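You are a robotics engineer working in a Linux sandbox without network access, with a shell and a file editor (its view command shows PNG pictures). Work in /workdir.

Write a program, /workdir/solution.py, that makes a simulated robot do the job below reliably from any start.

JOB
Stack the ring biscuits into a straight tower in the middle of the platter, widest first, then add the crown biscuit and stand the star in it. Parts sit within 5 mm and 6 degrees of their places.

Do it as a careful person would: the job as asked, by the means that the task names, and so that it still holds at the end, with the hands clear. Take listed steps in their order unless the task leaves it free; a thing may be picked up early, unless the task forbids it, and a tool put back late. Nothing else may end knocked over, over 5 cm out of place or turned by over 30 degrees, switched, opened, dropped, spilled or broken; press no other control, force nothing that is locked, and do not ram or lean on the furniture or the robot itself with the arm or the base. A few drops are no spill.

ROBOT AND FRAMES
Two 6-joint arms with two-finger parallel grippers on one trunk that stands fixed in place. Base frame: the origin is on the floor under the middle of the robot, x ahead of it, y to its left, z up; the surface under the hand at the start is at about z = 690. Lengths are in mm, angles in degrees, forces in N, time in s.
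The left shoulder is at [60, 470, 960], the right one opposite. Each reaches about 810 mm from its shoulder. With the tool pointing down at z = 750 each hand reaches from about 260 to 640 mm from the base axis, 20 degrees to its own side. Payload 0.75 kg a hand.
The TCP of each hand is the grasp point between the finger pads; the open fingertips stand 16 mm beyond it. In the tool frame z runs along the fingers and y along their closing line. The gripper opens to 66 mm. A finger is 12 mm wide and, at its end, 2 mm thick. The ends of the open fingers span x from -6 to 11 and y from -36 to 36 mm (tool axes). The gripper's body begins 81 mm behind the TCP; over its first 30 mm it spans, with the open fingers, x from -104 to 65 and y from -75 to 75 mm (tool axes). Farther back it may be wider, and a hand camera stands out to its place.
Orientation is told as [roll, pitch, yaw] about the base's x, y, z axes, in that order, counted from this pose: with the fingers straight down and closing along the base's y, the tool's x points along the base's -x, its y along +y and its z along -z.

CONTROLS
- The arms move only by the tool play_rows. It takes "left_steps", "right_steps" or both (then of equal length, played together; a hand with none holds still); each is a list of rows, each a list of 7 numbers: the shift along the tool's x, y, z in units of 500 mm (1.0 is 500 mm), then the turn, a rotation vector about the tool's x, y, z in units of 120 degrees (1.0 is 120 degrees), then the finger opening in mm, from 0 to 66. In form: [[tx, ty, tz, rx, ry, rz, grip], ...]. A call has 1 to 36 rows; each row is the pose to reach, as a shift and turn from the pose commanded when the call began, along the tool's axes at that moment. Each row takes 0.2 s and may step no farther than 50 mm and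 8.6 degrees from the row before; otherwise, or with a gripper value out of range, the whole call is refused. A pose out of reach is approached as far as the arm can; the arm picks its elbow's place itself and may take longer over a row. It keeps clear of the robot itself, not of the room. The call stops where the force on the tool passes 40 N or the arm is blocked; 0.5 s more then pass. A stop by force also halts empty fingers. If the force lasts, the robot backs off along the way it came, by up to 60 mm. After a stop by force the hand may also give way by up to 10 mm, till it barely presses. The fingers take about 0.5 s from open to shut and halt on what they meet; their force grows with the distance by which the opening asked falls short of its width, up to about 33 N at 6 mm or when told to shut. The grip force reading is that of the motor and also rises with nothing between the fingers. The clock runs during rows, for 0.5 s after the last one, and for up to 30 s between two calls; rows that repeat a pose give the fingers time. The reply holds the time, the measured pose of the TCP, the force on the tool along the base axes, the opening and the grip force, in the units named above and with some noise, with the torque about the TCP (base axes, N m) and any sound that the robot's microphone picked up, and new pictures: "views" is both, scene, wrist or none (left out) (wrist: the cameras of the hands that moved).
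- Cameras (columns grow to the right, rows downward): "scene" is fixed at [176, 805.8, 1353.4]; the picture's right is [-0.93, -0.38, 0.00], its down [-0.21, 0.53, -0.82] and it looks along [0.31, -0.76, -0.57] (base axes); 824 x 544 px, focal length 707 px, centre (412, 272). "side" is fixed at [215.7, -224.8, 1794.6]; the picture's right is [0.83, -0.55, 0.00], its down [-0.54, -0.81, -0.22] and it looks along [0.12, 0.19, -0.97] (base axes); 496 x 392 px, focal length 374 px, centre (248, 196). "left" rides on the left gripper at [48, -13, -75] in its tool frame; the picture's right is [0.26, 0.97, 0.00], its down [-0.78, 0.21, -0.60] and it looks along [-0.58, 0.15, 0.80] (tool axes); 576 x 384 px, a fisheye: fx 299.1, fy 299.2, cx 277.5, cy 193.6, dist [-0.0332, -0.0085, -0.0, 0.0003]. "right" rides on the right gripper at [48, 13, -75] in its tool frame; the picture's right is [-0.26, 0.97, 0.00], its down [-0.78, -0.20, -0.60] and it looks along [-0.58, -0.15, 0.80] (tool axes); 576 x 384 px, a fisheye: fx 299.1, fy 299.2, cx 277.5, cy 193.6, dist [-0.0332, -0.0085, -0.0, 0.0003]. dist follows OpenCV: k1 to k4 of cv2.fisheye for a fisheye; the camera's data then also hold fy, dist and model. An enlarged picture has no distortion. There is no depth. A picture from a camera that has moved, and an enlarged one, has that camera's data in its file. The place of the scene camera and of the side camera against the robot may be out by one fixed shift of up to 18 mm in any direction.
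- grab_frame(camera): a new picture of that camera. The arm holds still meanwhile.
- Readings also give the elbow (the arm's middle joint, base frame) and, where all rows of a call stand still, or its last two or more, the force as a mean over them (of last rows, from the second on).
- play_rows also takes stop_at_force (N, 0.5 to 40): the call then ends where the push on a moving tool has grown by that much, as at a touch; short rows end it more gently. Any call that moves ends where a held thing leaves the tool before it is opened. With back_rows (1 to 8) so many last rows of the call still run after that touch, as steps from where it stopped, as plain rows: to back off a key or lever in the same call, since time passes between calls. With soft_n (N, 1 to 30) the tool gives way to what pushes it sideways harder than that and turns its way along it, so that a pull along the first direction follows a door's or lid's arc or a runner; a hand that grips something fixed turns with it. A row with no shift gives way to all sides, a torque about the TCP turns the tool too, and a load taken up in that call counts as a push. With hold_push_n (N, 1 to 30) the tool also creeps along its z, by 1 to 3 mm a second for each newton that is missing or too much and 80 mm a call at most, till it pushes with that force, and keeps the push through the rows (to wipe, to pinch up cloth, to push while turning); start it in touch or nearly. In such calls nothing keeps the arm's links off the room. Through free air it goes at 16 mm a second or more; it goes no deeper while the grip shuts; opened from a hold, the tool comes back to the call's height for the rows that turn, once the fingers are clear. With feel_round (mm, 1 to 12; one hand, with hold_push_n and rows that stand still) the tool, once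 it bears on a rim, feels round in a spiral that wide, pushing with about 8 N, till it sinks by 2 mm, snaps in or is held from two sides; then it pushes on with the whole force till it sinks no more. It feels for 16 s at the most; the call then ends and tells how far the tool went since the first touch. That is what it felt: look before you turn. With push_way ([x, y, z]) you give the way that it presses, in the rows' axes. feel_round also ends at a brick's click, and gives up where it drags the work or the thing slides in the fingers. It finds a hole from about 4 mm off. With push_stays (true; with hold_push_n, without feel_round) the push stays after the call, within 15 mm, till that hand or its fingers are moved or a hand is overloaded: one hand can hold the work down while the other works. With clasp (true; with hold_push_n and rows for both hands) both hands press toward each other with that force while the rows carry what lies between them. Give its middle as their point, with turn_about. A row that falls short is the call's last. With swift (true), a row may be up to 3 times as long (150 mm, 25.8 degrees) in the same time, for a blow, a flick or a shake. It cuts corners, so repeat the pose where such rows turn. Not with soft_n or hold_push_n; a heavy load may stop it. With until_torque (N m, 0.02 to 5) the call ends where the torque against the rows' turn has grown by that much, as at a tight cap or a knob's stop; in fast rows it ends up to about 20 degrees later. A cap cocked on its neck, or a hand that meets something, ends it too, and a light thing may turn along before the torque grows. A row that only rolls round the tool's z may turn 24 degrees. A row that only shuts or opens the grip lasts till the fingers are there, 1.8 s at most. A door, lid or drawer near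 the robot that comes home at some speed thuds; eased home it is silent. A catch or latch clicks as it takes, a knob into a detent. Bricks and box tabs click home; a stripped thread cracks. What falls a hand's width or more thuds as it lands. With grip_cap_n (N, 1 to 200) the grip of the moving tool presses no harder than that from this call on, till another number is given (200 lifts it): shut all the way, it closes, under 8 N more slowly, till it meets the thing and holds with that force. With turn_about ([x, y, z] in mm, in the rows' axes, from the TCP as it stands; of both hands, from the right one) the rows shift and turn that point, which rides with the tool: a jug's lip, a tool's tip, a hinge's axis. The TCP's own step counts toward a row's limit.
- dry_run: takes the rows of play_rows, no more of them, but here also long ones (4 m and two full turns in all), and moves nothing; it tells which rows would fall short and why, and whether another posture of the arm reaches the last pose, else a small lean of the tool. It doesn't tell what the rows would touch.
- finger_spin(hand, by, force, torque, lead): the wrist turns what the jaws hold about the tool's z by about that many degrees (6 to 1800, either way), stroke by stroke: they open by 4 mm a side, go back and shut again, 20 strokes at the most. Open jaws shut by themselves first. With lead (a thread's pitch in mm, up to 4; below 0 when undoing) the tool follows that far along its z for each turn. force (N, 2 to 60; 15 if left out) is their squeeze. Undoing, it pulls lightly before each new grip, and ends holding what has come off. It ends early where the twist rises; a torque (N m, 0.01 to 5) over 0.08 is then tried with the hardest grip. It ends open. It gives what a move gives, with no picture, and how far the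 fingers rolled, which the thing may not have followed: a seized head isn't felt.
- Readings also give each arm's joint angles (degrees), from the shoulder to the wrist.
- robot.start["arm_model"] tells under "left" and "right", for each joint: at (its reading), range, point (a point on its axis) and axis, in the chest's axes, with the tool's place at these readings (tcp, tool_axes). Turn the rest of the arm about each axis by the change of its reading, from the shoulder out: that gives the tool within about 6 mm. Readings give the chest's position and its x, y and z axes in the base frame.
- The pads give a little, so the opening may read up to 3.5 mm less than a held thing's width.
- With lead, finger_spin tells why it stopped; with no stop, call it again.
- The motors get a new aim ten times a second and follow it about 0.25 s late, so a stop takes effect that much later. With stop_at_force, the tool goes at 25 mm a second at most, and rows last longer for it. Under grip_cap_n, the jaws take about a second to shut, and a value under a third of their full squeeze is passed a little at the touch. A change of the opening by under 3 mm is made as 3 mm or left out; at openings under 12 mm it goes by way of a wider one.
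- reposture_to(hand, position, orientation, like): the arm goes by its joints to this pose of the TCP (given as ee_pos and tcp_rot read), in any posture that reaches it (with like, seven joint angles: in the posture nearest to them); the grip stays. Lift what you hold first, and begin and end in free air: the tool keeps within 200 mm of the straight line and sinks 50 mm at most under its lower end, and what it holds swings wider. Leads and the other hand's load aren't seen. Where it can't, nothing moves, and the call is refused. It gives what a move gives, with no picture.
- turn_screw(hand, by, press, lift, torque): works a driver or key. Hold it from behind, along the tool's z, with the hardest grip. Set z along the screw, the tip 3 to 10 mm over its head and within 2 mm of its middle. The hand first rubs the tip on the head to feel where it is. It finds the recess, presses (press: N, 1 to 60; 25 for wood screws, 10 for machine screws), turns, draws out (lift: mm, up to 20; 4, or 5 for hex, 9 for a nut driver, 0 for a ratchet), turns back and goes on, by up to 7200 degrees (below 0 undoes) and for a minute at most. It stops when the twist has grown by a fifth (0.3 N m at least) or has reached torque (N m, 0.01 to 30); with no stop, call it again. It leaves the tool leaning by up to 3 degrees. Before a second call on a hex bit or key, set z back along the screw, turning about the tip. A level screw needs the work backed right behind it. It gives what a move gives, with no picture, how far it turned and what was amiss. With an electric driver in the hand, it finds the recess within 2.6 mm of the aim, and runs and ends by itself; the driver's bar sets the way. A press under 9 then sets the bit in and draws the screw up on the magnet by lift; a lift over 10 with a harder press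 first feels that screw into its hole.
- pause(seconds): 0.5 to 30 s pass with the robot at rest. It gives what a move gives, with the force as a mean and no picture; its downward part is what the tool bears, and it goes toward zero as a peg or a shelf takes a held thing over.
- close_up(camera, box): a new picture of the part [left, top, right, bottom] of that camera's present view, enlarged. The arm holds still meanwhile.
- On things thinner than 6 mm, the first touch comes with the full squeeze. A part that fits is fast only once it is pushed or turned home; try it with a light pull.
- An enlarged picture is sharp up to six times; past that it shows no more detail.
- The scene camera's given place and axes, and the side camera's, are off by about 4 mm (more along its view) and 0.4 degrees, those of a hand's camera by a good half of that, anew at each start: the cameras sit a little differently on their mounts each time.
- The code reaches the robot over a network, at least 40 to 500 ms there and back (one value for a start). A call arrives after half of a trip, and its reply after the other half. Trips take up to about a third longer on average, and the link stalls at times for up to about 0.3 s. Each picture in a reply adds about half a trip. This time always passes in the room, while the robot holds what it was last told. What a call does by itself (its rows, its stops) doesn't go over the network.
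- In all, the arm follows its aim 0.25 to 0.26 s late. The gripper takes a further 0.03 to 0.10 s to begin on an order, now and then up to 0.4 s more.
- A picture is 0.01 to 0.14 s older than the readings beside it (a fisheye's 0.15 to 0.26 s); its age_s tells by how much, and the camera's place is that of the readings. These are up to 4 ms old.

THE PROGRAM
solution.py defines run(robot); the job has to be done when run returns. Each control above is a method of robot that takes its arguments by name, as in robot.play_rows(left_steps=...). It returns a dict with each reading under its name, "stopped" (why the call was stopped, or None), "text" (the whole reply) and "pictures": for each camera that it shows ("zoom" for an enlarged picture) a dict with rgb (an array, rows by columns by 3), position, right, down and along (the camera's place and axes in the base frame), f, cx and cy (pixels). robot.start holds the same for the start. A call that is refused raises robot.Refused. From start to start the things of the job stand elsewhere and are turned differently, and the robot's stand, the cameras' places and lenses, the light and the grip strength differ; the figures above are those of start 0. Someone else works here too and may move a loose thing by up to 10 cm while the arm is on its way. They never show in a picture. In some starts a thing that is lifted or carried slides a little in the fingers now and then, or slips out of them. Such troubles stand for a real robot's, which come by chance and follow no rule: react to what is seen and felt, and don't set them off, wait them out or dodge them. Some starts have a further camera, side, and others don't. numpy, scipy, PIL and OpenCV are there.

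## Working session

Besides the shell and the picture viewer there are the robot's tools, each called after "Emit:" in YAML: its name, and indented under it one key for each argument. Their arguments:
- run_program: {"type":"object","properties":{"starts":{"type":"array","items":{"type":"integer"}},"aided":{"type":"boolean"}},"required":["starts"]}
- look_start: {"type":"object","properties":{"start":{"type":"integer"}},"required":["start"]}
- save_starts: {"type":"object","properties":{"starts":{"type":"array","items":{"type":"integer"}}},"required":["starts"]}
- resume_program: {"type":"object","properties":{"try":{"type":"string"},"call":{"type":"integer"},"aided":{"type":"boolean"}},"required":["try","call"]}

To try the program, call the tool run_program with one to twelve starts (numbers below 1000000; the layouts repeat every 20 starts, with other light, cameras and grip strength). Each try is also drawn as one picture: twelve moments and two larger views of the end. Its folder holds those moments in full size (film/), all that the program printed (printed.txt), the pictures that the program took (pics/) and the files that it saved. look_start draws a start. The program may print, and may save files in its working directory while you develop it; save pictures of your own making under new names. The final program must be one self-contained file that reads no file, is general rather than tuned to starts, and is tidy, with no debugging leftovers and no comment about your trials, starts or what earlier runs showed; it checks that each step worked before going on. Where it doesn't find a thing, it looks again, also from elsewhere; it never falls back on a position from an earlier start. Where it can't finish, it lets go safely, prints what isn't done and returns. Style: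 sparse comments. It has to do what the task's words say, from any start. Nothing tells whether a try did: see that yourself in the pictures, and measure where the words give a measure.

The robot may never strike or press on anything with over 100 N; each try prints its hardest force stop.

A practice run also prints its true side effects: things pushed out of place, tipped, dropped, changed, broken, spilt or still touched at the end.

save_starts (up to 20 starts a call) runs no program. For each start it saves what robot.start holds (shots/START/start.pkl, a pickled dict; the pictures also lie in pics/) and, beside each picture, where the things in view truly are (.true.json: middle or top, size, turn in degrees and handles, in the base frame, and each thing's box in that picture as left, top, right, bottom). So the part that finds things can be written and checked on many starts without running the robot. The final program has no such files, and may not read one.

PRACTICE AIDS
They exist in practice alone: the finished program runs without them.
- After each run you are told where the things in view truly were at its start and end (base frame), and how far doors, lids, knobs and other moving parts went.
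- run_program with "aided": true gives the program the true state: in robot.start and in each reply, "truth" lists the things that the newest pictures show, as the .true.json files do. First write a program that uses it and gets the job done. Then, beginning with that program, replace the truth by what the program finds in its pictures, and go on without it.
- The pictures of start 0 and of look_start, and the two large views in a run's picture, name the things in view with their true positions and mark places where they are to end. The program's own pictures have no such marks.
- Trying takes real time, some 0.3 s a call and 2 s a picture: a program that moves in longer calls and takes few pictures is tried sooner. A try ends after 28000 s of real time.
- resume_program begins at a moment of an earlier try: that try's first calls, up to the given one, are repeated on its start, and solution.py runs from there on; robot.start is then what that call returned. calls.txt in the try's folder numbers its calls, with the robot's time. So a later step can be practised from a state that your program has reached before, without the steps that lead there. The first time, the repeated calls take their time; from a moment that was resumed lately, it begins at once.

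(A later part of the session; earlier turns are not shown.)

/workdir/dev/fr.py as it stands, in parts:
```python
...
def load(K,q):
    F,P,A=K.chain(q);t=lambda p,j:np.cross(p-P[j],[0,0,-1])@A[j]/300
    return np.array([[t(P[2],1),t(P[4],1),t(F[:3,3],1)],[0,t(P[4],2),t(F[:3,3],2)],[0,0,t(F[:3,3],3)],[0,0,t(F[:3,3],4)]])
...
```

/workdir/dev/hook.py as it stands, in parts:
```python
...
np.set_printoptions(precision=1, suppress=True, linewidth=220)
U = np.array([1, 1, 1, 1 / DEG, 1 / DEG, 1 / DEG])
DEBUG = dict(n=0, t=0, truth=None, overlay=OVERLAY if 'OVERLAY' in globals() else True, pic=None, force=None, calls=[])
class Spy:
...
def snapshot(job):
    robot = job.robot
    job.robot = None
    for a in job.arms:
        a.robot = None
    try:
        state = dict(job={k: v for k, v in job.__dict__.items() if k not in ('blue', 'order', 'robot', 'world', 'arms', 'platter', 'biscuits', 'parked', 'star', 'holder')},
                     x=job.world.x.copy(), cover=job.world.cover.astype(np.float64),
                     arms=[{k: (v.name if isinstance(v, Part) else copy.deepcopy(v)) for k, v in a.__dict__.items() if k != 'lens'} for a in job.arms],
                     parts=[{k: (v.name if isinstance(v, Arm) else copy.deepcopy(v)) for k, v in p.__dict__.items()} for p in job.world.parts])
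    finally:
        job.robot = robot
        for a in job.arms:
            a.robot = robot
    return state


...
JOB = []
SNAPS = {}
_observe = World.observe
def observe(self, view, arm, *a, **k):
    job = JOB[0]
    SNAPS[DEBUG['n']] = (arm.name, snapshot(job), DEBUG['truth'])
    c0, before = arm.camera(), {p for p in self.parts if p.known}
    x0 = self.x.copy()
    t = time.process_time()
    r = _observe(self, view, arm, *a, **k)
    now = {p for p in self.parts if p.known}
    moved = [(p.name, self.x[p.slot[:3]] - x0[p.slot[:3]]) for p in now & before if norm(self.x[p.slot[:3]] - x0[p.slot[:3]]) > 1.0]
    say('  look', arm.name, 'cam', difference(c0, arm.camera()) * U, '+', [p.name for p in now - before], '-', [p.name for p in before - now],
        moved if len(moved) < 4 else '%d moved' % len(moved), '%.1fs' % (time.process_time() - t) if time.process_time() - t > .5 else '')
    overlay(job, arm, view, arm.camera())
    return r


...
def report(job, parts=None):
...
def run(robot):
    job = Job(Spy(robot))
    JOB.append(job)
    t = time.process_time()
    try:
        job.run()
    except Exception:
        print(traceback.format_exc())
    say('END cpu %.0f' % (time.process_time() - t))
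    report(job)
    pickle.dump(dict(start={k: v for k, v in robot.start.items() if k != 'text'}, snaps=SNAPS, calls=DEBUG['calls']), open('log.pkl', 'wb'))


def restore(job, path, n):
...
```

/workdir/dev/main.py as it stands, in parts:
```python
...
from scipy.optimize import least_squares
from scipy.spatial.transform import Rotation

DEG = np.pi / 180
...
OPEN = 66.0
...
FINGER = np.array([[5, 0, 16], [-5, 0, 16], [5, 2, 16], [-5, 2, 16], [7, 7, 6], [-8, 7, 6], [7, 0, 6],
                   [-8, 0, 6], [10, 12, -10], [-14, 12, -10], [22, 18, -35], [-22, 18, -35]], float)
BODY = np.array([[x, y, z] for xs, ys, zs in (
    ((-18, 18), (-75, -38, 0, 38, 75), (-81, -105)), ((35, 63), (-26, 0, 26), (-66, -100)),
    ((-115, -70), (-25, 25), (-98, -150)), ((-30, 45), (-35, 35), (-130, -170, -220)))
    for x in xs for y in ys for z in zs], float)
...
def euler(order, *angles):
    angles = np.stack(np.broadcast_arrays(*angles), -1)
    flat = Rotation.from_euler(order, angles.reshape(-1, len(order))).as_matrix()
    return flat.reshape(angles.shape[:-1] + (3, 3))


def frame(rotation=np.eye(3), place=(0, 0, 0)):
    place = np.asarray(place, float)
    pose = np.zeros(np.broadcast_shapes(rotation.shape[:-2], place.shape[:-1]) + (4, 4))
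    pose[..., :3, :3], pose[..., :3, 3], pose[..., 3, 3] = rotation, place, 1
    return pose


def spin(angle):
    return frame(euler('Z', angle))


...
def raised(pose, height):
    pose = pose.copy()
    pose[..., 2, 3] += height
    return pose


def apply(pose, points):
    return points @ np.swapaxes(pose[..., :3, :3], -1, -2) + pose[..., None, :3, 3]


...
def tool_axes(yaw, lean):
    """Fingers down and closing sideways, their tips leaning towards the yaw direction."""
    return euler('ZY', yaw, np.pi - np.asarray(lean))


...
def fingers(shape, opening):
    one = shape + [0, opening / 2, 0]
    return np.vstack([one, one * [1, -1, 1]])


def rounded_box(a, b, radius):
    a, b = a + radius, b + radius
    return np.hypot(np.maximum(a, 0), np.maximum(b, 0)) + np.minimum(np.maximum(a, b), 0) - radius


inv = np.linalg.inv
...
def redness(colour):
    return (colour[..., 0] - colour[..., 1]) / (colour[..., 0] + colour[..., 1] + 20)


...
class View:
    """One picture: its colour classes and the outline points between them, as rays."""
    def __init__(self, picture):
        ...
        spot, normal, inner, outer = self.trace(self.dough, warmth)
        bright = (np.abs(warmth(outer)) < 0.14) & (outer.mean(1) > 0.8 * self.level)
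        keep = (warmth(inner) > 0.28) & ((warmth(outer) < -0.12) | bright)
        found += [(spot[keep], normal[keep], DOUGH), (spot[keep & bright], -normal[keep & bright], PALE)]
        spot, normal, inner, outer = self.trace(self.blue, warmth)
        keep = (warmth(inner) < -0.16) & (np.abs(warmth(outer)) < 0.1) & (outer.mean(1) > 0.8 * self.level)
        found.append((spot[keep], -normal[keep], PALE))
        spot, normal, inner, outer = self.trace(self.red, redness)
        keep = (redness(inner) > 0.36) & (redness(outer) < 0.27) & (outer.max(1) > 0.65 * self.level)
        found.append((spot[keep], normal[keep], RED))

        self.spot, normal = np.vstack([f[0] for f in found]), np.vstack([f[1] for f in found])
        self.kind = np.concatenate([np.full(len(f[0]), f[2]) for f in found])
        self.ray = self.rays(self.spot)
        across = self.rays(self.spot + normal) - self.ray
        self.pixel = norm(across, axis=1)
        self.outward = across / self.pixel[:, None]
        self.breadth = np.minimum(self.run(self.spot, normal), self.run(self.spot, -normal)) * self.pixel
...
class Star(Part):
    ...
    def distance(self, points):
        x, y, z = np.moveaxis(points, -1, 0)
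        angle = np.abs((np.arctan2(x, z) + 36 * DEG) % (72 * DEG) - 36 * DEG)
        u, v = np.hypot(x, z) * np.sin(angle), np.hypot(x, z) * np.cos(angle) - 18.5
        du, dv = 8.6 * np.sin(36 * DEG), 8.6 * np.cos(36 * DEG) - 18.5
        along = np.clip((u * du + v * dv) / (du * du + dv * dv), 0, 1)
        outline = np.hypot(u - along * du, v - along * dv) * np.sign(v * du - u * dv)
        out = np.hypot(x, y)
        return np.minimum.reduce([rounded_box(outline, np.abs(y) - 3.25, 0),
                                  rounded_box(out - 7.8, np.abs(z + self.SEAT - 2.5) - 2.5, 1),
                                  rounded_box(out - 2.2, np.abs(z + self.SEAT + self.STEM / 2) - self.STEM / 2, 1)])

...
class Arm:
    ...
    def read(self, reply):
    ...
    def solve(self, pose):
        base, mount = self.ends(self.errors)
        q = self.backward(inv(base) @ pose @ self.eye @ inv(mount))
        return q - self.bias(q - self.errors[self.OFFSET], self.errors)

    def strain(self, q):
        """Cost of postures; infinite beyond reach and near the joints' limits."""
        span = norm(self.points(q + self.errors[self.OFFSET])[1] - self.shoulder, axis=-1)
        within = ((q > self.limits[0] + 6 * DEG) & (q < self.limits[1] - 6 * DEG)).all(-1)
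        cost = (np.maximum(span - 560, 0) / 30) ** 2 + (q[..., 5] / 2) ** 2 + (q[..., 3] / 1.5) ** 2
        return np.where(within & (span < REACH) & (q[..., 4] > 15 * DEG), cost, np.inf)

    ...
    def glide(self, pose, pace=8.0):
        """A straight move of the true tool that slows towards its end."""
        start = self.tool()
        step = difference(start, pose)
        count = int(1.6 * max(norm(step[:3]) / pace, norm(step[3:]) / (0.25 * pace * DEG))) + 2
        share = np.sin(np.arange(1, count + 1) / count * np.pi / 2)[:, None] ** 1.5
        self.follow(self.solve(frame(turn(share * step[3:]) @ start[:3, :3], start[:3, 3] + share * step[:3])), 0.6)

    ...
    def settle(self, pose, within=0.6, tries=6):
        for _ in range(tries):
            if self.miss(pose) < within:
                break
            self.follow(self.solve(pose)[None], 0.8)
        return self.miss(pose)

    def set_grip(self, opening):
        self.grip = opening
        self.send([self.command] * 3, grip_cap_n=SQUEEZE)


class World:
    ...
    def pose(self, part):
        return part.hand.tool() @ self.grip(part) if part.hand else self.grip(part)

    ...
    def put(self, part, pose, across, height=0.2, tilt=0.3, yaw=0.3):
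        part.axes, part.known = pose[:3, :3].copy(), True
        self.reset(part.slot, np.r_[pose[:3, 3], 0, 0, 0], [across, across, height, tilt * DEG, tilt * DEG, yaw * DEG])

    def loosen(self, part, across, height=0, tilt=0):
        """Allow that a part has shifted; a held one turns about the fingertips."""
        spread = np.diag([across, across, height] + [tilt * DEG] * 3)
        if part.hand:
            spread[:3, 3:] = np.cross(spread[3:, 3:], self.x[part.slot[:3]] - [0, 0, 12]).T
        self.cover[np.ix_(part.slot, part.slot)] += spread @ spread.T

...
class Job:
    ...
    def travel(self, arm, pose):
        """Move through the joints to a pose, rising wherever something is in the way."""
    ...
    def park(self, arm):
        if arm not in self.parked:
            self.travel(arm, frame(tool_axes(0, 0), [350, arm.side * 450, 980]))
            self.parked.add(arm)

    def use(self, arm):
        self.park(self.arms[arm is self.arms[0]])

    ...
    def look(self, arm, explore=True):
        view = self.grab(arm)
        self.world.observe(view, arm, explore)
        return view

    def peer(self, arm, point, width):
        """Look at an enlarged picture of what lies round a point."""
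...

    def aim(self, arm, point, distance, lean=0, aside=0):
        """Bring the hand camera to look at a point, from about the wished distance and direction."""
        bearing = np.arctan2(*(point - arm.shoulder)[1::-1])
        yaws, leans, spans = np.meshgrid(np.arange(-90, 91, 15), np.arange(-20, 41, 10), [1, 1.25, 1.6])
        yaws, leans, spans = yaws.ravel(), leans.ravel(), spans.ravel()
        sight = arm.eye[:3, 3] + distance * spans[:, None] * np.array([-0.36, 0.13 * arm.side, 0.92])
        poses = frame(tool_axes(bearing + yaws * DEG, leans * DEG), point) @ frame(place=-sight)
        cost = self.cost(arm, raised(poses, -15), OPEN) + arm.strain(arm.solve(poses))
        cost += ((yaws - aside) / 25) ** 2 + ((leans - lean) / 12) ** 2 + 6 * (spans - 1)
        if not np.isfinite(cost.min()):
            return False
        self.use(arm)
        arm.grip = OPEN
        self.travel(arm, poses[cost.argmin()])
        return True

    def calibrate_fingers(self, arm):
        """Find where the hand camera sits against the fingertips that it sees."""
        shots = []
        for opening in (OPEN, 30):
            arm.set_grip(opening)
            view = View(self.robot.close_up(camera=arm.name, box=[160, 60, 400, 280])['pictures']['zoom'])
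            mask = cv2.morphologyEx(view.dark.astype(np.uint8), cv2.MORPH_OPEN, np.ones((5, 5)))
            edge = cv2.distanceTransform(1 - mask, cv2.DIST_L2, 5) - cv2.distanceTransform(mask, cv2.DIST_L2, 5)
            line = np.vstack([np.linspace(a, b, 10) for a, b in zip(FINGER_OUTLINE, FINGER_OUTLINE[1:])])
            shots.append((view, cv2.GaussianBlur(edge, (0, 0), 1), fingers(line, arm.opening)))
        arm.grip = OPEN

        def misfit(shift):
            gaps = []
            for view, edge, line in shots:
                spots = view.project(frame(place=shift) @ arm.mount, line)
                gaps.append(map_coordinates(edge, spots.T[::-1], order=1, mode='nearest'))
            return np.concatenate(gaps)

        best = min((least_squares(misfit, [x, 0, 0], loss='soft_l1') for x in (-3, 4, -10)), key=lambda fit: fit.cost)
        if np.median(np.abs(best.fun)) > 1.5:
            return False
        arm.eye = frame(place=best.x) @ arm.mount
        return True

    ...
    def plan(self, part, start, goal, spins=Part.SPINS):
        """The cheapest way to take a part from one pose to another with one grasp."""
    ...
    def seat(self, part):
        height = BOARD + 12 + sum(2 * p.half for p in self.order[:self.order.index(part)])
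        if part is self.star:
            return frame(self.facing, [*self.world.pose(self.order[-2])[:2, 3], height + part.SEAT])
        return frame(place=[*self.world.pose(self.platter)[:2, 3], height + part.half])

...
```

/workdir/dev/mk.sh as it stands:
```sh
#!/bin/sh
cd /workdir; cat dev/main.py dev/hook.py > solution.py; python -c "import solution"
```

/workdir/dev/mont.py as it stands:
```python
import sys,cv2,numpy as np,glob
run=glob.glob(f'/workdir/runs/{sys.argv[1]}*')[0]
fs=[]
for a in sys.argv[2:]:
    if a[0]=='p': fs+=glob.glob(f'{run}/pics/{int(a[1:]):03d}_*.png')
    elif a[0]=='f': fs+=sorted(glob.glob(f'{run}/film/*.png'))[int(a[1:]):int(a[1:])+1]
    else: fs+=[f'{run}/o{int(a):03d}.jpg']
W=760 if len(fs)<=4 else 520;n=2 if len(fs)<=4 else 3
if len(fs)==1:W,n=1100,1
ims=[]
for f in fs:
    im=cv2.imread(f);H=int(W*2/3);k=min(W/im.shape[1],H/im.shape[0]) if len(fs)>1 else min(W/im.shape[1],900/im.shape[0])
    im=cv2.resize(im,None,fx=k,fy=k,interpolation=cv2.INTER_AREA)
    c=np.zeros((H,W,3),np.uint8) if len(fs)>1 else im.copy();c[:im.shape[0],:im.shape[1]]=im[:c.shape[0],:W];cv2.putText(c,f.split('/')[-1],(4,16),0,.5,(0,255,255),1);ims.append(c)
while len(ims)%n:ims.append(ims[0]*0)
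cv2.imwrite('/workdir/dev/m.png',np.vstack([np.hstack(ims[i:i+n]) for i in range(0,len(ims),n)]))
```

```bash
cd /workdir; grep -n -E "PLAN|TROUBLE" runs/009_start0/printed.txt | cut -c1-150 | tail -5; awk '/PLAN star/{f=1} f' runs/009_start0/printed.txt | cut -c1-190 | head -70
```

```text
345:[294   596s] PLAN ring 9 1.0 right lean 25 aside -27 open 28 spin 60 to 40
377:[327   664s] PLAN ring 10 3.0 right lean 25 aside 22 open 26 spin -60 to 50
408:[351   717s] PLAN ring 11 3.2 left lean 25 aside 0 open 66 spin -130 to -50
440:[378   778s] PLAN crown 1.2 left lean 30 aside 0 open 59 spin -70 to -50
471:[406   833s] PLAN star 4.2 right lean 40 aside -0 open 30 spin 180 to 90
[406   833s] PLAN star 4.2 right lean 40 aside -0 open 30 spin 180 to 90
[407   839s]   travel left [350. 450. 980.] [ 0.1  0.4  0.4 -0.2  0.1  0.5]
[408   844s]   travel right [ 421.4 -380.1  817.5] [ 0.2  0.5  0.1  0.2 -0.2  0.1]
[409   844s]   look right cam [ 0.  -0.1  0.1 -0.  -0.   0. ] + [] - [] [] 
[410   844s]   look right cam [-0.   0.1  0.  -0.  -0.   0. ] + [] - [] [] 
[410   844s]   watch star [50.3 66.3 83.3] [ 421.3 -386.5  749.8] [-0.  0.] true ([429.0, -380.0, 737.0], 0, -90.0)
[411   848s]   glide right [ 1.6  0.   1.1  0.2 -0.4 -0.1] [-3.  -1.7  1.6]
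[412   848s]   look right cam [-0.  0.  0. -0.  0.  0.] + [] - [] [] 
[412   848s]   look right cam [-0.  0.  0. -0. -0. -0.] + [] - [] [('star', array([-0.3, -1.2, -0.8]))] 
[413   848s]   look right cam [-0.  0. -0.  0.  0. -0.] + [] - [] [] 
[413   848s]   watch star [35.7 54.3 66.7] [ 421.  -388.5  748.9] [-1.  -4.6] true ([429.0, -380.0, 737.0], 0, -90.0)
[414   852s]   settle right [-0.4 -0.8  0.3 -0.2  0.   0.2] [ 4.6  2.6 -3.8]
[415   856s]   glide right [-0.1 -0.2  0.1  0.1  0.5 -0. ] [-4.1 -1.3  2.6]
[415   856s]   settle right [-0.1 -0.2  0.1  0.1  0.5 -0. ] [-4.1 -1.3  2.6]
[416   860s]   grip right 0 6.7 21.9
[417   864s]   glide right [-1.1 -1.3 -1.6 -0.2  0.5 -0.4] [-0.7  0.3 -3.8]
[418   864s]   look right cam [ 0. -0. -0.  0. -0. -0.] + [] - [] [] 
[418   864s]   look right cam [ 0. -0. -0.  0. -0. -0.] + [] - [] [('star', array([-1.3, -0.3, -0.7]))] 
[419   864s]   look right cam [ 0. -0. -0.  0. -0. -0.] + [] - [] [('star', array([-0.5,  0.7,  2.1]))] 
[419   864s]   watch star [18.7 36.6 50. ] [ 420.4 -392.2  797.2] [ -3. -14.] true ([428.0, -381.0, 787.0], 0, -95.0)
[419   864s] PICKED star
[419   864s]     star known [ 420.4 -392.2  797.2] tilt 14.5 ('true', [428.0, -381.0, 787.0], 0, [755.0, 818.0])
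[421   880s]   travel right [499.7 -27.2 949.9] [ 0.4 -1.6 -2.2 -0.4 -0.2 -0. ]
[422   880s]   look right cam [-0.5  0.9  0.4  0.1  0.1  0.1] + [] - [] [('crown', array([ 1. , -0.8, -0.3]))] 
[422   880s]   look right cam [-0.   0.1 -0.  -0.   0.   0. ] + [] - [] [('star', array([ 3.1,  0.4, -2.2]))] 
[423   880s]   look right cam [-0.1  0.4 -0.2 -0.   0.1  0. ] + [] - [] [('star', array([ 0.5,  0.1, -0.9]))] 
[423   880s]   watch star [38.1 54.  55.6] [500.1 -22.2 941. ] [0.5 5.2] true ([508.0, -13.0, 930.0], 14, 88.0)
[424   886s]   glide right [ 0.4 -0.2 -1.9 -0.6 -0.2 -0.2] [-8.6 -5.   0.1]
[425   886s]   look right cam [-0.1  0.2  0.2  0.   0.   0. ] + [] - [] [] 
[425   886s]   look right cam [-0.1  0.1 -0.  -0.   0.   0. ] + [] - [] [] 
[426   886s]   look right cam [ 0.1  0.3 -0.2 -0.   0.   0. ] + [] - [] [] 
[426   886s]   watch star [21.  42.6 55.6] [502.2 -19.5 927.1] [-2.2  5.4] true ([509.0, -9.0, 916.0], 19, 96.0)
[427   892s]   glide right [-0.1  0.2 -1.1 -0.4 -0.1 -0. ] [0.5 0.4 1.3]
[428   892s]   look right cam [ 0.1  0.2  0.  -0.   0.  -0. ] + [] - [] [] 
[428   892s]   look right cam [ 0.   0.2 -0.1 -0.   0.   0. ] + [] - [] [] 
[429   892s]   look right cam [ 0.1  0.3 -0.3 -0.   0.  -0. ] + [] - [] [] 
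[429   892s]   watch star [18.4 53.1 55.6] [501.9 -18.2 920.6] [0.3 2.1] true ([508.0, -7.0, 910.0], 24, 96.0)
[439   908s]   settle right [-0.4 -0.6 -0.9 -0.1 -0.1 -0. ] [1.5 1.4 1.8]
[440   911s]   glide right [ 0.5 -0.5  1.2 -0.1 -0.1 -0.1] [-0.2  0.6  2.2]
[441   911s]   look right cam [-0.1  0.3  0.2  0.   0.   0. ] + [] - [] [] 
[441   911s]   look right cam [-0.   0.2  0.   0.   0.   0. ] + [] - [] [] 
[442   911s]   look right cam [ 0.1  0.2 -0.2 -0.   0.  -0. ] + [] - [] [] 
[442   911s]   watch star [17.7 36.7 55.6] [502.3 -19.2 915.1] [-0.8 -0.5] true ([508.0, -8.0, 905.0], 26, 98.0)
[443   916s]   glide right [ 1.4 -0.2  7.9  0.7 -0.4 -0.3] [-7.7 -3.8  6.3]
[444   916s]   look right cam [-0.1  0.2  0.3  0.   0.  -0. ] + [] - [] [] 
[444   916s]   look right cam [-0.   0.1  0.1  0.   0.   0. ] + [] - [] [] 
[445   916s]   look right cam [ 0.1  0.1 -0.1 -0.  -0.  -0. ] + [] - [] [] 
[445   916s]   watch star [23.5 45.7 72.2] [503.5 -18.6 913.4] [-0.8  2. ] true ([509.0, -7.0, 903.0], 26, 98.0)
[446   923s]   glide right [ 5.3  0.5 18.   2.  -0.7 -0.6] [-6.1 -5.  11. ]
[447   923s]   look right cam [-0.1 -0.2 -0.3 -0.1  0.   0. ] + [] - [] [] 
[447   923s]   look right cam [-0.1 -0.2 -0.4 -0.1  0.   0. ] + [] - [] [] 
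[448   923s]   look right cam [-0. -0. -0. -0.  0.  0.] + [] - [] [] 0.5s
[448   923s]   watch star [23.1 41.2 55.6] [507.4 -18.4 908.6] [-0.5  4.3] true ([513.0, -5.0, 897.0], 46, 101.0)
[454   935s]   settle right [ 0.8 -0.7  0.5  0.1  0.4 -0.2] [-4.2 -3.8  6.8]
[455   937s]   grip right 18 17.8 0.1
[456   942s]   glide right [ 2.5 -5.3  1.2 -0.7 -0.2 -0.1] [ 3.9  1.6 -3.1]
[457   946s]   travel right [452.1 -52.1 985. ] [-1.9 -0.5 -0.6 -0.3 -0.   0.1]
[458   946s]   look right cam [ 0.1 -1.1  0.1 -0.4  0.1 -0.1] + [] - [] [('star', array([-0.1, -4. , -0. ]))] 
[458   946s]   look right cam [-0.  -0.  -0.1 -0.   0.   0. ] + [] - [] [('star', array([-0.9, -1.1, -0.3]))] 
[459   946s]   look right cam [ 0.1 -0.   0.1 -0.  -0.1 -0. ] + [] - [] [] 0.7s
[459   946s]   watch star [33.6 36.8 44.4] [501.8 -24.4 890.6] [-0.9 13.4] true ([504.0, -9.0, 885.0], 100, -68.0)
[460   952s]   travel right [488.7 -98.5 973. ] [ 0.8 -1.8 -5.6 -0.6  0.3  0.1]
[461   952s]   look right cam [-0.5  0.2  0.4  0.3 -0.1  0.1] + [] - [] [('star', array([-1.4, -0.2,  2. ]))] 
[461   952s]   look right cam [-0.2  0.   0.1 -0.  -0.1  0. ] + [] - [] [('star', array([-4.4, -2. ,  1.8]))] 
[462   952s]   look right cam [-0.1 -0.  -0.1 -0.   0.   0. ] + [] - [] [('star', array([-0.3, -1.1,  1.1]))] 
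[462   952s]   watch star [36.7 38.  66.7] [495.7 -27.7 895.5] [-27.  -6.] true ([504.0, -9.0, 885.0], 100, -68.0)
[463   960s]   travel right [435.7 -30.4 989.5] [-1.2  0.  -4.6 -0.4  0.3  0.1]
[464   960s]   look right cam [ 0.6 -0.2 -0.   0.2 -0.1 -0.1] + [] - [] [('star', array([-2.9, -1. , -0.3]))] 
[464   960s]   look right cam [ 0.1 -0.  -0.2  0.  -0.  -0. ] + [] - [] [] 
[465   960s]   look right cam [-0.  -0.1 -0.  -0.   0.  -0. ] + [] - [] [] 0.6s
```

```bash
cd /workdir; python dev/mont.py 009 410 412 413 418 419 423
```

```text
(no output)
```

View /workdir/dev/m.png

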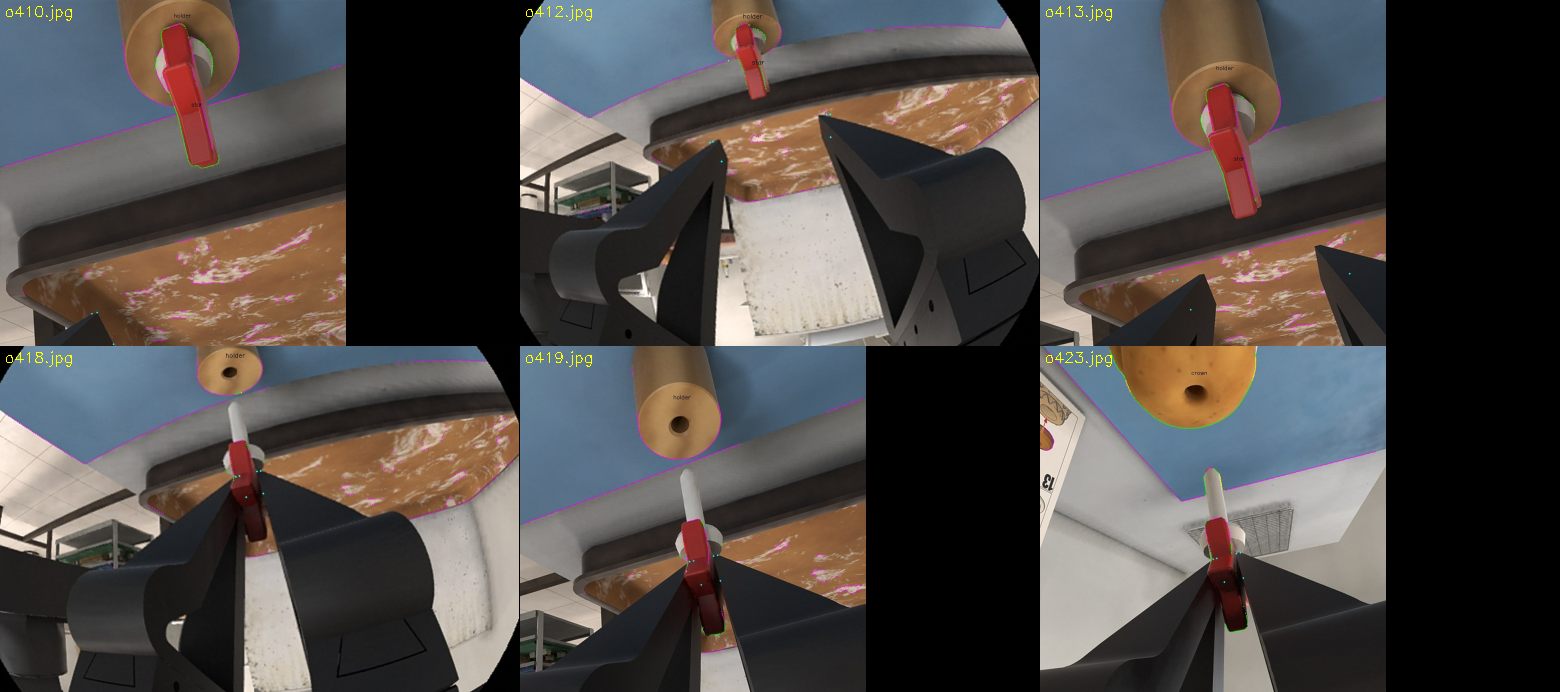

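```bash
cd /workdir
python - <<'EOF'
import cv2,numpy as np
a=cv2.imread('runs/009_start0/pics/423_zoom.png');b=cv2.imread('runs/009_start0/pics/429_zoom.png');c=cv2.imread('runs/009_start0/pics/413_zoom.png')
f=lambda im,x,y:cv2.resize(im[y:y+330,x:x+200],None,fx=2.5,fy=2.5,interpolation=cv2.INTER_CUBIC)
cv2.imwrite('dev/m.png',np.hstack([f(a,190,30),f(b,190,80),f(c,220,80)]))
print(c[280,340:375:3,::-1].tolist())
EOF
```

```text
[ WARN:0@0.007] global loadsave.cpp:275 findDecoder imread_('runs/009_start0/pics/423_zoom.png'): can't open/read file: check file path/integrity
[ WARN:0@0.007] global loadsave.cpp:275 findDecoder imread_('runs/009_start0/pics/429_zoom.png'): can't open/read file: check file path/integrity
[ WARN:0@0.008] global loadsave.cpp:275 findDecoder imread_('runs/009_start0/pics/413_zoom.png'): can't open/read file: check file path/integrity
Traceback (most recent call last):
  File "<stdin>", line 4, in <module>
  File "<stdin>", line 3, in <lambda>
TypeError: 'NoneType' object is not subscriptable
```

View /workdir/dev/m.png

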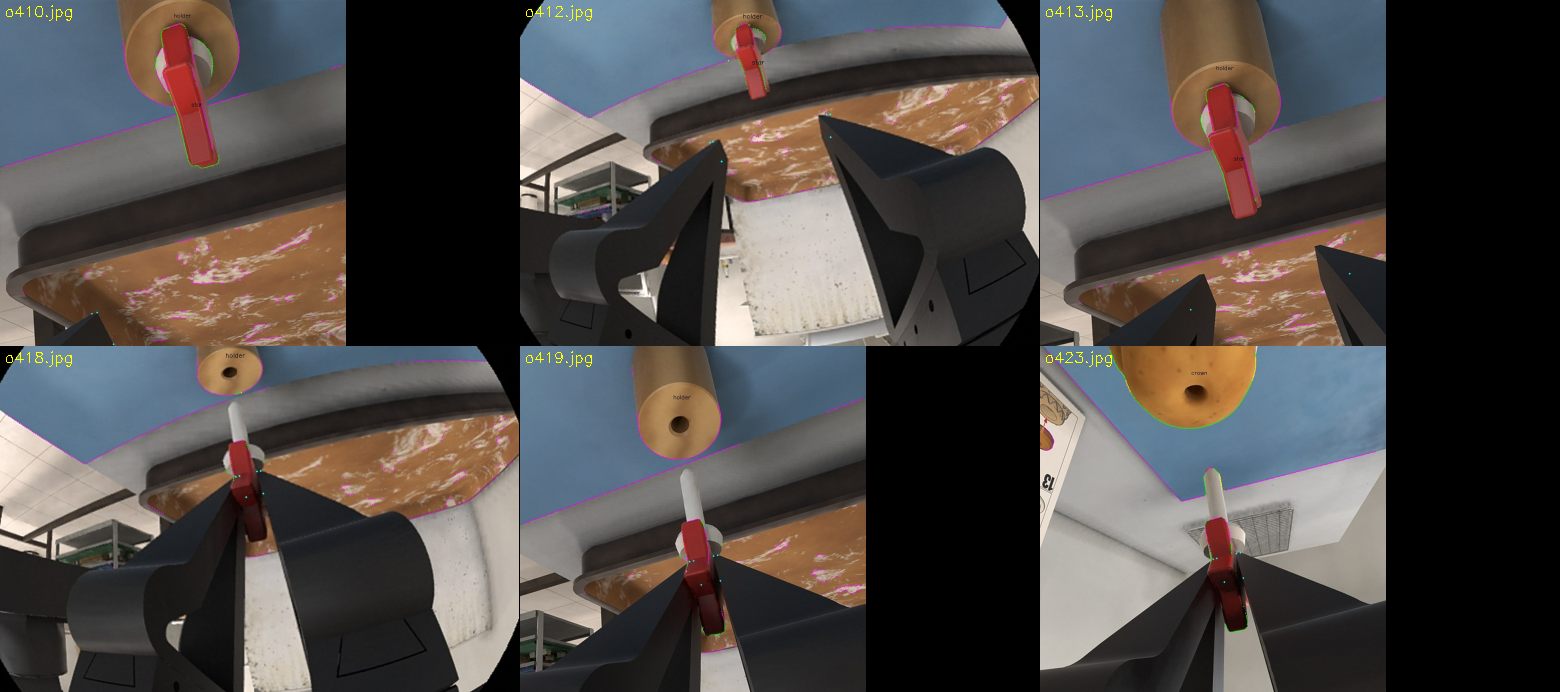

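```bash
cd /workdir; ls runs/009_start0/pics | grep -E "^4(1|2)" | tr '\n' ' '; ls runs/009_start0/pics | wc -l; ls runs/009_start0/pics | tail -4; ls runs/008_start0/pics | tr '\n' ' '
```

```text
412_left.json 412_left.png 414_left.json 414_left.png 416_left.json 416_left.png 428_left.json 428_left.png 312
602_left.json
602_left.png
604_left.json
604_left.png
449_left.json 449_left.png 452_left.json 452_left.png 453_zoom.json 453_zoom.png 455_left.json 455_left.png 456_zoom.json 456_zoom.png 459_right.json 459_right.png 460_zoom.json 460_zoom.png 462_right.json 462_right.png 463_zoom.json 463_zoom.png 465_right.json 465_right.png 466_zoom.json 466_zoom.png 468_right.json 468_right.png 469_zoom.json 469_zoom.png 472_right.json 472_right.png 473_zoom.json 473_zoom.png 
```

```bash
cd /workdir/dev; python - <<'EOF'
s=open('hook.py').read()
def rep(a,b):
    global s
    assert s.count(a)==1,(a,s.count(a))
    s=s.replace(a,b)
rep("""    SNAPS[DEBUG['n']] = (arm.name, snapshot(job), DEBUG['truth'])
""","""    if DEBUG['n'] not in SNAPS:
        SNAPS[DEBUG['n']] = (arm.name, snapshot(job), DEBUG['truth'])
        cv2.imwrite('p%03d.png' % DEBUG['n'], DEBUG['pic']['rgb'][..., ::-1])
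        PICS[DEBUG['n']] = {k: v for k, v in DEBUG['pic'].items() if k != 'rgb'}
""")
rep("SNAPS = {}","SNAPS, PICS = {}, {}")
rep("snaps=SNAPS,","snaps=SNAPS, pics=PICS,")
rep("""    job = Job(Spy(robot))
    JOB.append(job)
""","""    spy = Spy(robot)
    if RESUME:
        spy.start = pickle.load(open(RESUME[0], 'rb'))['start']
    job = Job(spy)
    JOB.append(job)
    if RESUME:
        DEBUG['n'] = RESUME[1]
        restore(job, *RESUME)
        job.survey = lambda: None
""")
rep("start={k: v for k, v in robot.start.items() if k != 'text'}","start={k: v for k, v in spy.start.items() if k != 'text'}")
rep("U = np.array(","RESUME = None\nU = np.array(")
s+='''

def replay(run, n):
    import glob
    path = glob.glob(f'/workdir/runs/{run}*')[0]
    L = pickle.load(open(path + '/log.pkl', 'rb'))
    job = Job(type('R', (), dict(start=L['start'])))
    restore(job, path + '/log.pkl', n)
    pic = dict(L['pics'][n], rgb=cv2.imread(path + '/p%03d.png' % n)[..., ::-1])
    DEBUG.update(pic=pic, n=n, truth=L['snaps'][n][2])
    JOB[:] = [job]
    return job, job.arms[L['snaps'][n][0] == 'right'], View(pic)
'''
open('hook.py','w').write(s)
s=open('mont.py').read()
rep("""fs+=glob.glob(f'{run}/pics/{int(a[1:]):03d}_*.png')""","""fs+=[f'{run}/p{int(a[1:]):03d}.png']""")
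open('mont.py','w').write(s)

s=open('main.py').read()
def sub(a,b,new):
    global s
    i=s.index(a);j=s.index(b,i) if b else len(s)
    s=s[:i]+new+s[j:]
rep("""        keep = (redness(inner) > 0.36) & (redness(outer) < 0.27) & (outer.max(1) > 0.65 * self.level)
""","""        gloss = (redness(outer) > 0.08) & (outer[:, 1] - outer[:, 2] < 0.3 * (outer[:, 0] - outer[:, 2]))
        keep = (redness(inner) > 0.36) & (outer.max(1) > 0.65 * self.level) & ~gloss
""")
sub("    def aim(","    def calibrate_fingers",'''    def aim(self, arm, point, distance, lean=0, aside=0, beside=None):
        """Bring the hand camera to look at a point, from about the wished distance and direction."""
        bearing = np.arctan2(*(point - arm.shoulder)[1::-1])
        yaws, leans, spans = np.meshgrid(np.arange(-90, 91, 15), np.arange(-20, 41, 10), [1, 1.25, 1.6])
        yaws, leans, spans = yaws.ravel(), leans.ravel(), spans.ravel()
        sight = arm.eye[:3, 3] + distance * spans[:, None] * np.array([-0.36, 0.13 * arm.side, 0.92])
        poses = frame(tool_axes(bearing + yaws * DEG, leans * DEG), point) @ frame(place=-sight)
        cost = self.cost(arm, raised(poses, -15), OPEN) + arm.strain(arm.solve(poses))
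        cost += ((yaws - aside) / 25) ** 2 + ((leans - lean) / 12) ** 2 + 6 * (spans - 1)
        if beside:
            shape = np.vstack([BODY, fingers(FINGER, OPEN)])
            apart = cKDTree(apply(beside.tool(), shape)).query(apply(poses, shape))[0].min(1)
            cost[apart < 85] = np.inf
        if not np.isfinite(cost.min()):
            return False
        if not beside:
            self.use(arm)
        arm.grip = OPEN
        self.travel(arm, poses[cost.argmin()])
        return True

''')
rep("from scipy.spatial.transform import","from scipy.spatial import cKDTree\nfrom scipy.spatial.transform import")
rep("rounded_box(out - 2.2,","rounded_box(out - 2.6,")
open('main.py','w').write(s)
EOF
cat > mk.sh <<'EOF'
#!/bin/sh
cd /workdir; cat dev/main.py dev/hook.py > solution.py; cp solution.py dev/dbg.py
if [ -n "$1" ]; then echo "RESUME = ('$(ls -d /workdir/runs/$1*)/log.pkl', $2)" >> solution.py; fi
if [ -n "$3" ]; then cat dev/$3 >> solution.py; fi
python -c "import solution"
EOF
cat > exp.py <<'EOF'


def work(self):
    L, R = self.arms
    W, star = self.world, self.star
    self.look(L)
    crown = self.order[-2]
    for lean, aside in ((-20, 0), (20, 50), (20, -50)):
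        self.aim(L, W.pose(crown)[:3, 3], 160, lean, aside)
        self.look(L); self.peer(L, W.pose(crown)[:3, 3], 80)
    for lean, aside in ((20, -20), (10, 40)):
        self.aim(R, W.pose(star)[:3, 3], 160, lean, aside)
        W.loosen(star, 1, 0.2, .3)
        self.look(R); self.peer(R, W.pose(star)[:3, 3], 70)
    self.facing = euler('Z', np.arctan2(*W.pose(star)[1::-1, 0]))
    _, arm, tool, opening, angle, goal = self.plan(star, W.pose(star), self.seat(star), star.SPINS)
    g = W.pose(star) @ spin(angle) @ tool
    R.grip = 30
    self.travel(R, raised(g, 45)); R.glide(g, 4); R.settle(g); R.set_grip(0)
    grip = inv(R.tool()) @ W.pose(star) @ spin(angle)
    R.load, star.hand = star, R
    W.put(star, grip, .3, .3, .5, .5)
    R.glide(raised(R.tool(), 50), 5)
    def tip(): return apply(W.pose(star), np.array([[0, 0, -25.]]))[0]
    def over(h): return raised(goal, h) @ inv(W.grip(star))
    self.look(R); self.peer(R, tip(), 70)
    self.travel(R, raised(frame(over(0)[:3, :3], [330, -100, 770]), 0))
    self.look(R); self.peer(R, tip(), 70)
    for lean, aside in ((30, 30), (30, 60)):
        if self.aim(L, tip(), 260, lean, aside, beside=R):
            self.look(L); self.peer(L, tip(), 80); report(self, [star])
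    self.park(L)
    self.travel(R, over(50))
    self.look(R); self.peer(R, tip(), 70)
    R.glide(over(32))
    self.look(R); self.peer(R, tip(), 70)
    for lean, aside in ((20, 30), (30, 50), (10, 0)):
        if self.aim(L, tip(), 260, lean, aside, beside=R):
            self.look(L); self.peer(L, tip(), 80); report(self, [star, crown])
    self.peer(R, tip(), 70)


Job.run = work
EOF
grep -E "^\[40[0-6]" ../runs/009_start0/printed.txt | cut -c1-120; sed -n '404,407p' ../runs/009_start0/calls.txt; sh mk.sh 009 406 exp.py
```

```text
[402   825s]   settle left [-0.8 -0.2 -0.9  0.   0.2  0.1] [-3.5  4.1  1. ]
[403   826s]   grip left 56 55.7 0.1
[404   830s]   glide left [ 0.1 -0.2  1.1 -0.3 -0.1 -0. ] [ 2.8 -3.3 -2.7]
[405   833s]   travel left [448.2  17.4 933.3] [-0.9  0.2 -1.7 -0.1  0.3  0.1]
[406   833s]   look left cam [ 0.4  0.1 -0.5  0.1 -0.   0.1] + [] - [] [] 
[406   833s]   watch crown [ 48.3 100.   55.6] [501.  -17.8 866. ] [ 0. -0.] true ([509.0, -11.0, 865.0], 0, -69.0)
[406   833s] PLACED crown
[406   833s]     crown known [501.  -17.8 866. ] tilt 0.0 ('true', [509.0, -11.0, 865.0], 0, [856.0, 874.0])
[406   833s] PLAN star 4.2 right lean 40 aside -0 open 30 spin 180 to 90
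404 830.3 s play_rows
405 832.8 s play_rows
406 833.4 s grab_frame
407 839.1 s play_rows
```

Emit:
resume_program:
  try: "009_start0"
  call: 406
  aided: true

```text
start 0: the program crashed; ended at 961 s after 57 calls; force stops 0; side effects: rt star is still touched; picture: runs/010_start0/film.png
truly, at the start (base frame, mm): ring biscuit middle [559.0, 180.0, 708.0], turned -90.0 degrees; ring biscuit middle [414.0, -210.0, 708.0], turned -50.0 degrees; ring biscuit middle [574.0, -200.0, 708.0], turned -10.0 degrees; ring biscuit middle [424.0, 325.0, 708.0], turned 30.0 degrees; ring biscuit middle [569.0, -345.0, 708.0], turned 70.0 degrees; ring biscuit middle [599.0, 357.0, 708.0], turned 105.0 degrees; ring biscuit middle [409.0, 185.0, 708.0], turned 150.0 degrees; ring biscuit middle [354.0, -45.0, 708.0], turned -170.0 degrees; ring biscuit middle [359.0, 70.0, 708.0], turned -130.0 degrees; ring biscuit middle [349.0, -320.0, 708.0], turned -90.0 degrees; ring biscuit middle [324.0, 260.0, 708.0], turned -50.0 degrees; crown biscuit middle [324.0, -135.0, 711.0], turned -90.0 degrees; sugar star middle [429.0, -380.0, 737.0], turned -90.0 degrees; long blue board middle [459.0, -10.0, 712.0], turned -90.0 degrees; cake platter middle [509.0, -10.0, 708.0], turned -90.0 degrees; tower leaflet middle [769.0, -37.0, 823.0], turned -90.0 degrees
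truly, at the end (base frame, mm): ring biscuit middle [508.0, -9.0, 720.0], turned -81.0 degrees; ring biscuit middle [509.0, -9.0, 733.0], turned -10.0 degrees; ring biscuit middle [510.0, -11.0, 746.0], turned 29.0 degrees; ring biscuit middle [509.0, -10.0, 759.0], turned 70.0 degrees; ring biscuit middle [509.0, -11.0, 772.0], turned 79.0 degrees; ring biscuit middle [508.0, -10.0, 785.0], turned 57.0 degrees; ring biscuit middle [508.0, -10.0, 798.0], turned 178.0 degrees; ring biscuit middle [509.0, -10.0, 811.0], turned -150.0 degrees; ring biscuit middle [509.0, -10.0, 824.0], turned -147.0 degrees; ring biscuit middle [509.0, -10.0, 837.0], turned 18.0 degrees; ring biscuit middle [510.0, -11.0, 850.0], turned 29.0 degrees; crown biscuit middle [509.0, -11.0, 865.0], turned -69.0 degrees; sugar star middle [510.0, -15.0, 907.0], turned 91.0 degrees; cake platter middle [509.0, -10.0, 708.0], turned -90.0 degrees; long blue board middle [459.0, -10.0, 712.0], turned -90.0 degrees; tower leaflet middle [769.0, -37.0, 823.0], turned -90.0 degrees
, -15.0, 907.0], 1, [875.0, 939.0])
[462   958s]     crown known [501.9 -18.6 865.6] tilt 0.2 ('true', [509.0, -11.0, 865.0], 0, [856.0, 874.0])
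[463   958s]   look right cam [-0.2  0.  -0.1 -0.   0.1  0. ] + [] - [] [] 
[463   958s] END cpu 7
[463   958s]     platter known [502.5 -17.5 708.3] tilt 0.2 ('true', [509.0, -10.0, 708.0], 0, [702.0, 714.0])
[463   958s]     ring 1 known [502.  -17.3 719.7] tilt 0.1 ('true', [508.0, -9.0, 720.0], 0, [714.0, 727.0])
[463   958s]     ring 2 known [502.2 -16.7 733.3] tilt 0.0 ('true', [509.0, -9.0, 733.0], 0, [727.0, 740.0])
[463   958s]     ring 3 known [503.5 -18.6 746. ] tilt 0.2 ('true', [510.0, -11.0, 746.0], 0, [740.0, 753.0])
[463   958s]     ring 4 known [501.7 -17.7 759. ] tilt 0.3 ('true', [509.0, -10.0, 759.0], 0, [753.0, 766.0])
[463   958s]     ring 5 known [502.2 -18.1 771.8] tilt 0.2 ('true', [509.0, -11.0, 772.0], 0, [766.0, 779.0])
[463   958s]     ring 6 known [501.3 -17.7 784.8] tilt 0.4 ('true', [508.0, -10.0, 785.0], 0, [779.0, 792.0])
[463   958s]     ring 7 known [501.4 -17.6 797.9] tilt 0.4 ('true', [508.0, -10.0, 798.0], 0, [791.0, 804.0])
[463   958s]     ring 8 known [501.8 -17.4 810.8] tilt 0.2 ('true', [509.0, -10.0, 811.0], 0, [804.0, 817.0])
[463   958s]     ring 9 known [501.5 -18.  824. ] tilt 0.3 ('true', [509.0, -10.0, 824.0], 0, [817.0, 830.0])
[463   958s]     ring 10 known [502.2 -17.9 836.9] tilt 0.1 ('true', [509.0, -10.0, 837.0], 0, [830.0, 843.0])
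[463   958s]     ring 11 known [502.3 -17.7 850.1] tilt 0.3 ('true', [510.0, -11.0, 850.0], 0, [843.0, 856.0])
[463   958s]     crown known [501.9 -18.6 865.6] tilt 0.2 ('true', [509.0, -11.0, 865.0], 0, [856.0, 874.0])
[463   958s]     star known [501.3 -20.9 922.3] tilt 1.0 ('true', [510.0, -15.0, 907.0], 1, [875.0, 939.0])
[463   958s]     holder known [ 420.9 -386.5  718. ] tilt 0.0 
Traceback (most recent call last):
  File "solution.py", line 1337, in run
    pickle.dump(dict(start={k: v for k, v in spy.start.items() if k != 'text'}, snaps=SNAPS, pics=PICS, calls=DEBUG['calls']), open('log.pkl', 'wb'))
    ~~~~~~~~~~~^^^^^^^^^^^^^^^^^^^^^^^^^^^^^^^^^^^^^^^^^^^^^^^^^^^^^^^^^^^^^^^^^^^^^^^^^^^^^^^^^^^^^^^^^^^^^^^^^^^^^^^^^^^^^^^^^^^^^^^^^^^^^^^^^^^^^^
AttributeError: Can't get local object 'run.<locals>.<lambda>'
```

```bash
cd /workdir/dev; sed -i "s/not in ('blue', 'order',/not in ('survey', 'blue', 'order',/" hook.py; sh mk.sh 009 406 exp.py
```

```text
(no output)
```

Emit:
resume_program:
  try: "009_start0"
  call: 406
  aided: true

```text
start 0: the program ran to its end; ended at 957 s after 54 calls; force stops 0; side effects: rt star is still touched; picture: runs/011_start0/film.png
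truly, at the start (base frame, mm): ring biscuit middle [559.0, 180.0, 708.0], turned -90.0 degrees; ring biscuit middle [414.0, -210.0, 708.0], turned -50.0 degrees; ring biscuit middle [574.0, -200.0, 708.0], turned -10.0 degrees; ring biscuit middle [424.0, 325.0, 708.0], turned 30.0 degrees; ring biscuit middle [569.0, -345.0, 708.0], turned 70.0 degrees; ring biscuit middle [599.0, 357.0, 708.0], turned 105.0 degrees; ring biscuit middle [409.0, 185.0, 708.0], turned 150.0 degrees; ring biscuit middle [354.0, -45.0, 708.0], turned -170.0 degrees; ring biscuit middle [359.0, 70.0, 708.0], turned -130.0 degrees; ring biscuit middle [349.0, -320.0, 708.0], turned -90.0 degrees; ring biscuit middle [324.0, 260.0, 708.0], turned -50.0 degrees; crown biscuit middle [324.0, -135.0, 711.0], turned -90.0 degrees; sugar star middle [429.0, -380.0, 737.0], turned -90.0 degrees; long blue board middle [459.0, -10.0, 712.0], turned -90.0 degrees; cake platter middle [509.0, -10.0, 708.0], turned -90.0 degrees; tower leaflet middle [769.0, -37.0, 823.0], turned -90.0 degrees
truly, at the end (base frame, mm): ring biscuit middle [508.0, -9.0, 720.0], turned -81.0 degrees; ring biscuit middle [509.0, -9.0, 733.0], turned -10.0 degrees; ring biscuit middle [510.0, -11.0, 746.0], turned 29.0 degrees; ring biscuit middle [509.0, -10.0, 759.0], turned 70.0 degrees; ring biscuit middle [509.0, -11.0, 772.0], turned 79.0 degrees; ring biscuit middle [508.0, -10.0, 785.0], turned 57.0 degrees; ring biscuit middle [508.0, -10.0, 798.0], turned 178.0 degrees; ring biscuit middle [509.0, -10.0, 811.0], turned -150.0 degrees; ring biscuit middle [509.0, -10.0, 824.0], turned -147.0 degrees; ring biscuit middle [509.0, -10.0, 837.0], turned 18.0 degrees; ring biscuit middle [510.0, -11.0,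 850.0], turned 29.0 degrees; crown biscuit middle [509.0, -11.0, 865.0], turned -69.0 degrees; sugar star middle [509.0, -15.0, 907.0], turned 91.0 degrees; cake platter middle [509.0, -10.0, 708.0], turned -90.0 degrees; long blue board middle [459.0, -10.0, 712.0], turned -90.0 degrees; tower leaflet middle [769.0, -37.0, 823.0], turned -90.0 degrees
ook left cam [ 0.1  0.2  0.1  0.1 -0.   0.1] + [] - [] [] 
[456   948s]   look left cam [ 0.  -0.  -0.1 -0.   0.  -0. ] + [] - [] [] 
[456   948s]     star known [502.4 -20.8 922.5] tilt 0.8 ('true', [509.0, -15.0, 907.0], 1, [875.0, 939.0])
[456   948s]     crown known [502.  -18.6 865.5] tilt 0.2 ('true', [509.0, -11.0, 865.0], 0, [856.0, 874.0])
[457   953s]   travel left [ 382.5   63.9 1082.5] [-0.3 -0.4 -0.1 -0.   0.3  0.4]
[458   953s]   look left cam [ 0.1 -0.1 -0.  -0.  -0.  -0. ] + [] - [] [] 
[459   953s]   look left cam [ 0.1 -0.2  0.1 -0.   0.1 -0. ] + [] - [] [] 
[459   953s]     star known [501.9 -20.8 922.2] tilt 0.9 ('true', [509.0, -15.0, 907.0], 1, [875.0, 938.0])
[459   953s]     crown known [502.  -18.6 865.5] tilt 0.2 ('true', [509.0, -11.0, 865.0], 0, [856.0, 874.0])
[460   953s]   look right cam [-0.   0.  -0.2 -0.   0.1  0. ] + [] - [] [] 
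[460   953s] END cpu 8
[460   953s]     platter known [502.5 -17.5 708.3] tilt 0.2 ('true', [509.0, -10.0, 708.0], 0, [702.0, 714.0])
[460   953s]     ring 1 known [502.  -17.3 719.7] tilt 0.1 ('true', [508.0, -9.0, 720.0], 0, [714.0, 727.0])
[460   953s]     ring 2 known [502.2 -16.7 733.3] tilt 0.0 ('true', [509.0, -9.0, 733.0], 0, [727.0, 740.0])
[460   953s]     ring 3 known [503.5 -18.6 746. ] tilt 0.2 ('true', [510.0, -11.0, 746.0], 0, [740.0, 753.0])
[460   953s]     ring 4 known [501.7 -17.7 759. ] tilt 0.3 ('true', [509.0, -10.0, 759.0], 0, [753.0, 766.0])
[460   953s]     ring 5 known [502.2 -18.2 771.8] tilt 0.3 ('true', [509.0, -11.0, 772.0], 0, [766.0, 779.0])
[460   953s]     ring 6 known [501.3 -17.7 784.8] tilt 0.4 ('true', [508.0, -10.0, 785.0], 0, [779.0, 792.0])
[460   953s]     ring 7 known [501.3 -17.6 797.9] tilt 0.4 ('true', [508.0, -10.0, 798.0], 0, [791.0, 804.0])
[460   953s]     ring 8 known [501.8 -17.4 810.8] tilt 0.2 ('true', [509.0, -10.0, 811.0], 0, [804.0, 817.0])
[460   953s]     ring 9 known [501.4 -17.9 824. ] tilt 0.3 ('true', [509.0, -10.0, 824.0], 0, [817.0, 830.0])
[460   953s]     ring 10 known [502.2 -17.8 836.9] tilt 0.2 ('true', [509.0, -10.0, 837.0], 0, [830.0, 843.0])
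[460   953s]     ring 11 known [502.2 -17.6 850.1] tilt 0.3 ('true', [510.0, -11.0, 850.0], 0, [843.0, 856.0])
[460   953s]     crown known [502.  -18.6 865.5] tilt 0.2 ('true', [509.0, -11.0, 865.0], 0, [856.0, 874.0])
[460   953s]     star known [501.8 -20.8 922. ] tilt 0.8 ('true', [509.0, -15.0, 907.0], 1, [875.0, 938.0])
[460   953s]     holder known [ 420.9 -386.5  718. ] tilt 0.0
```

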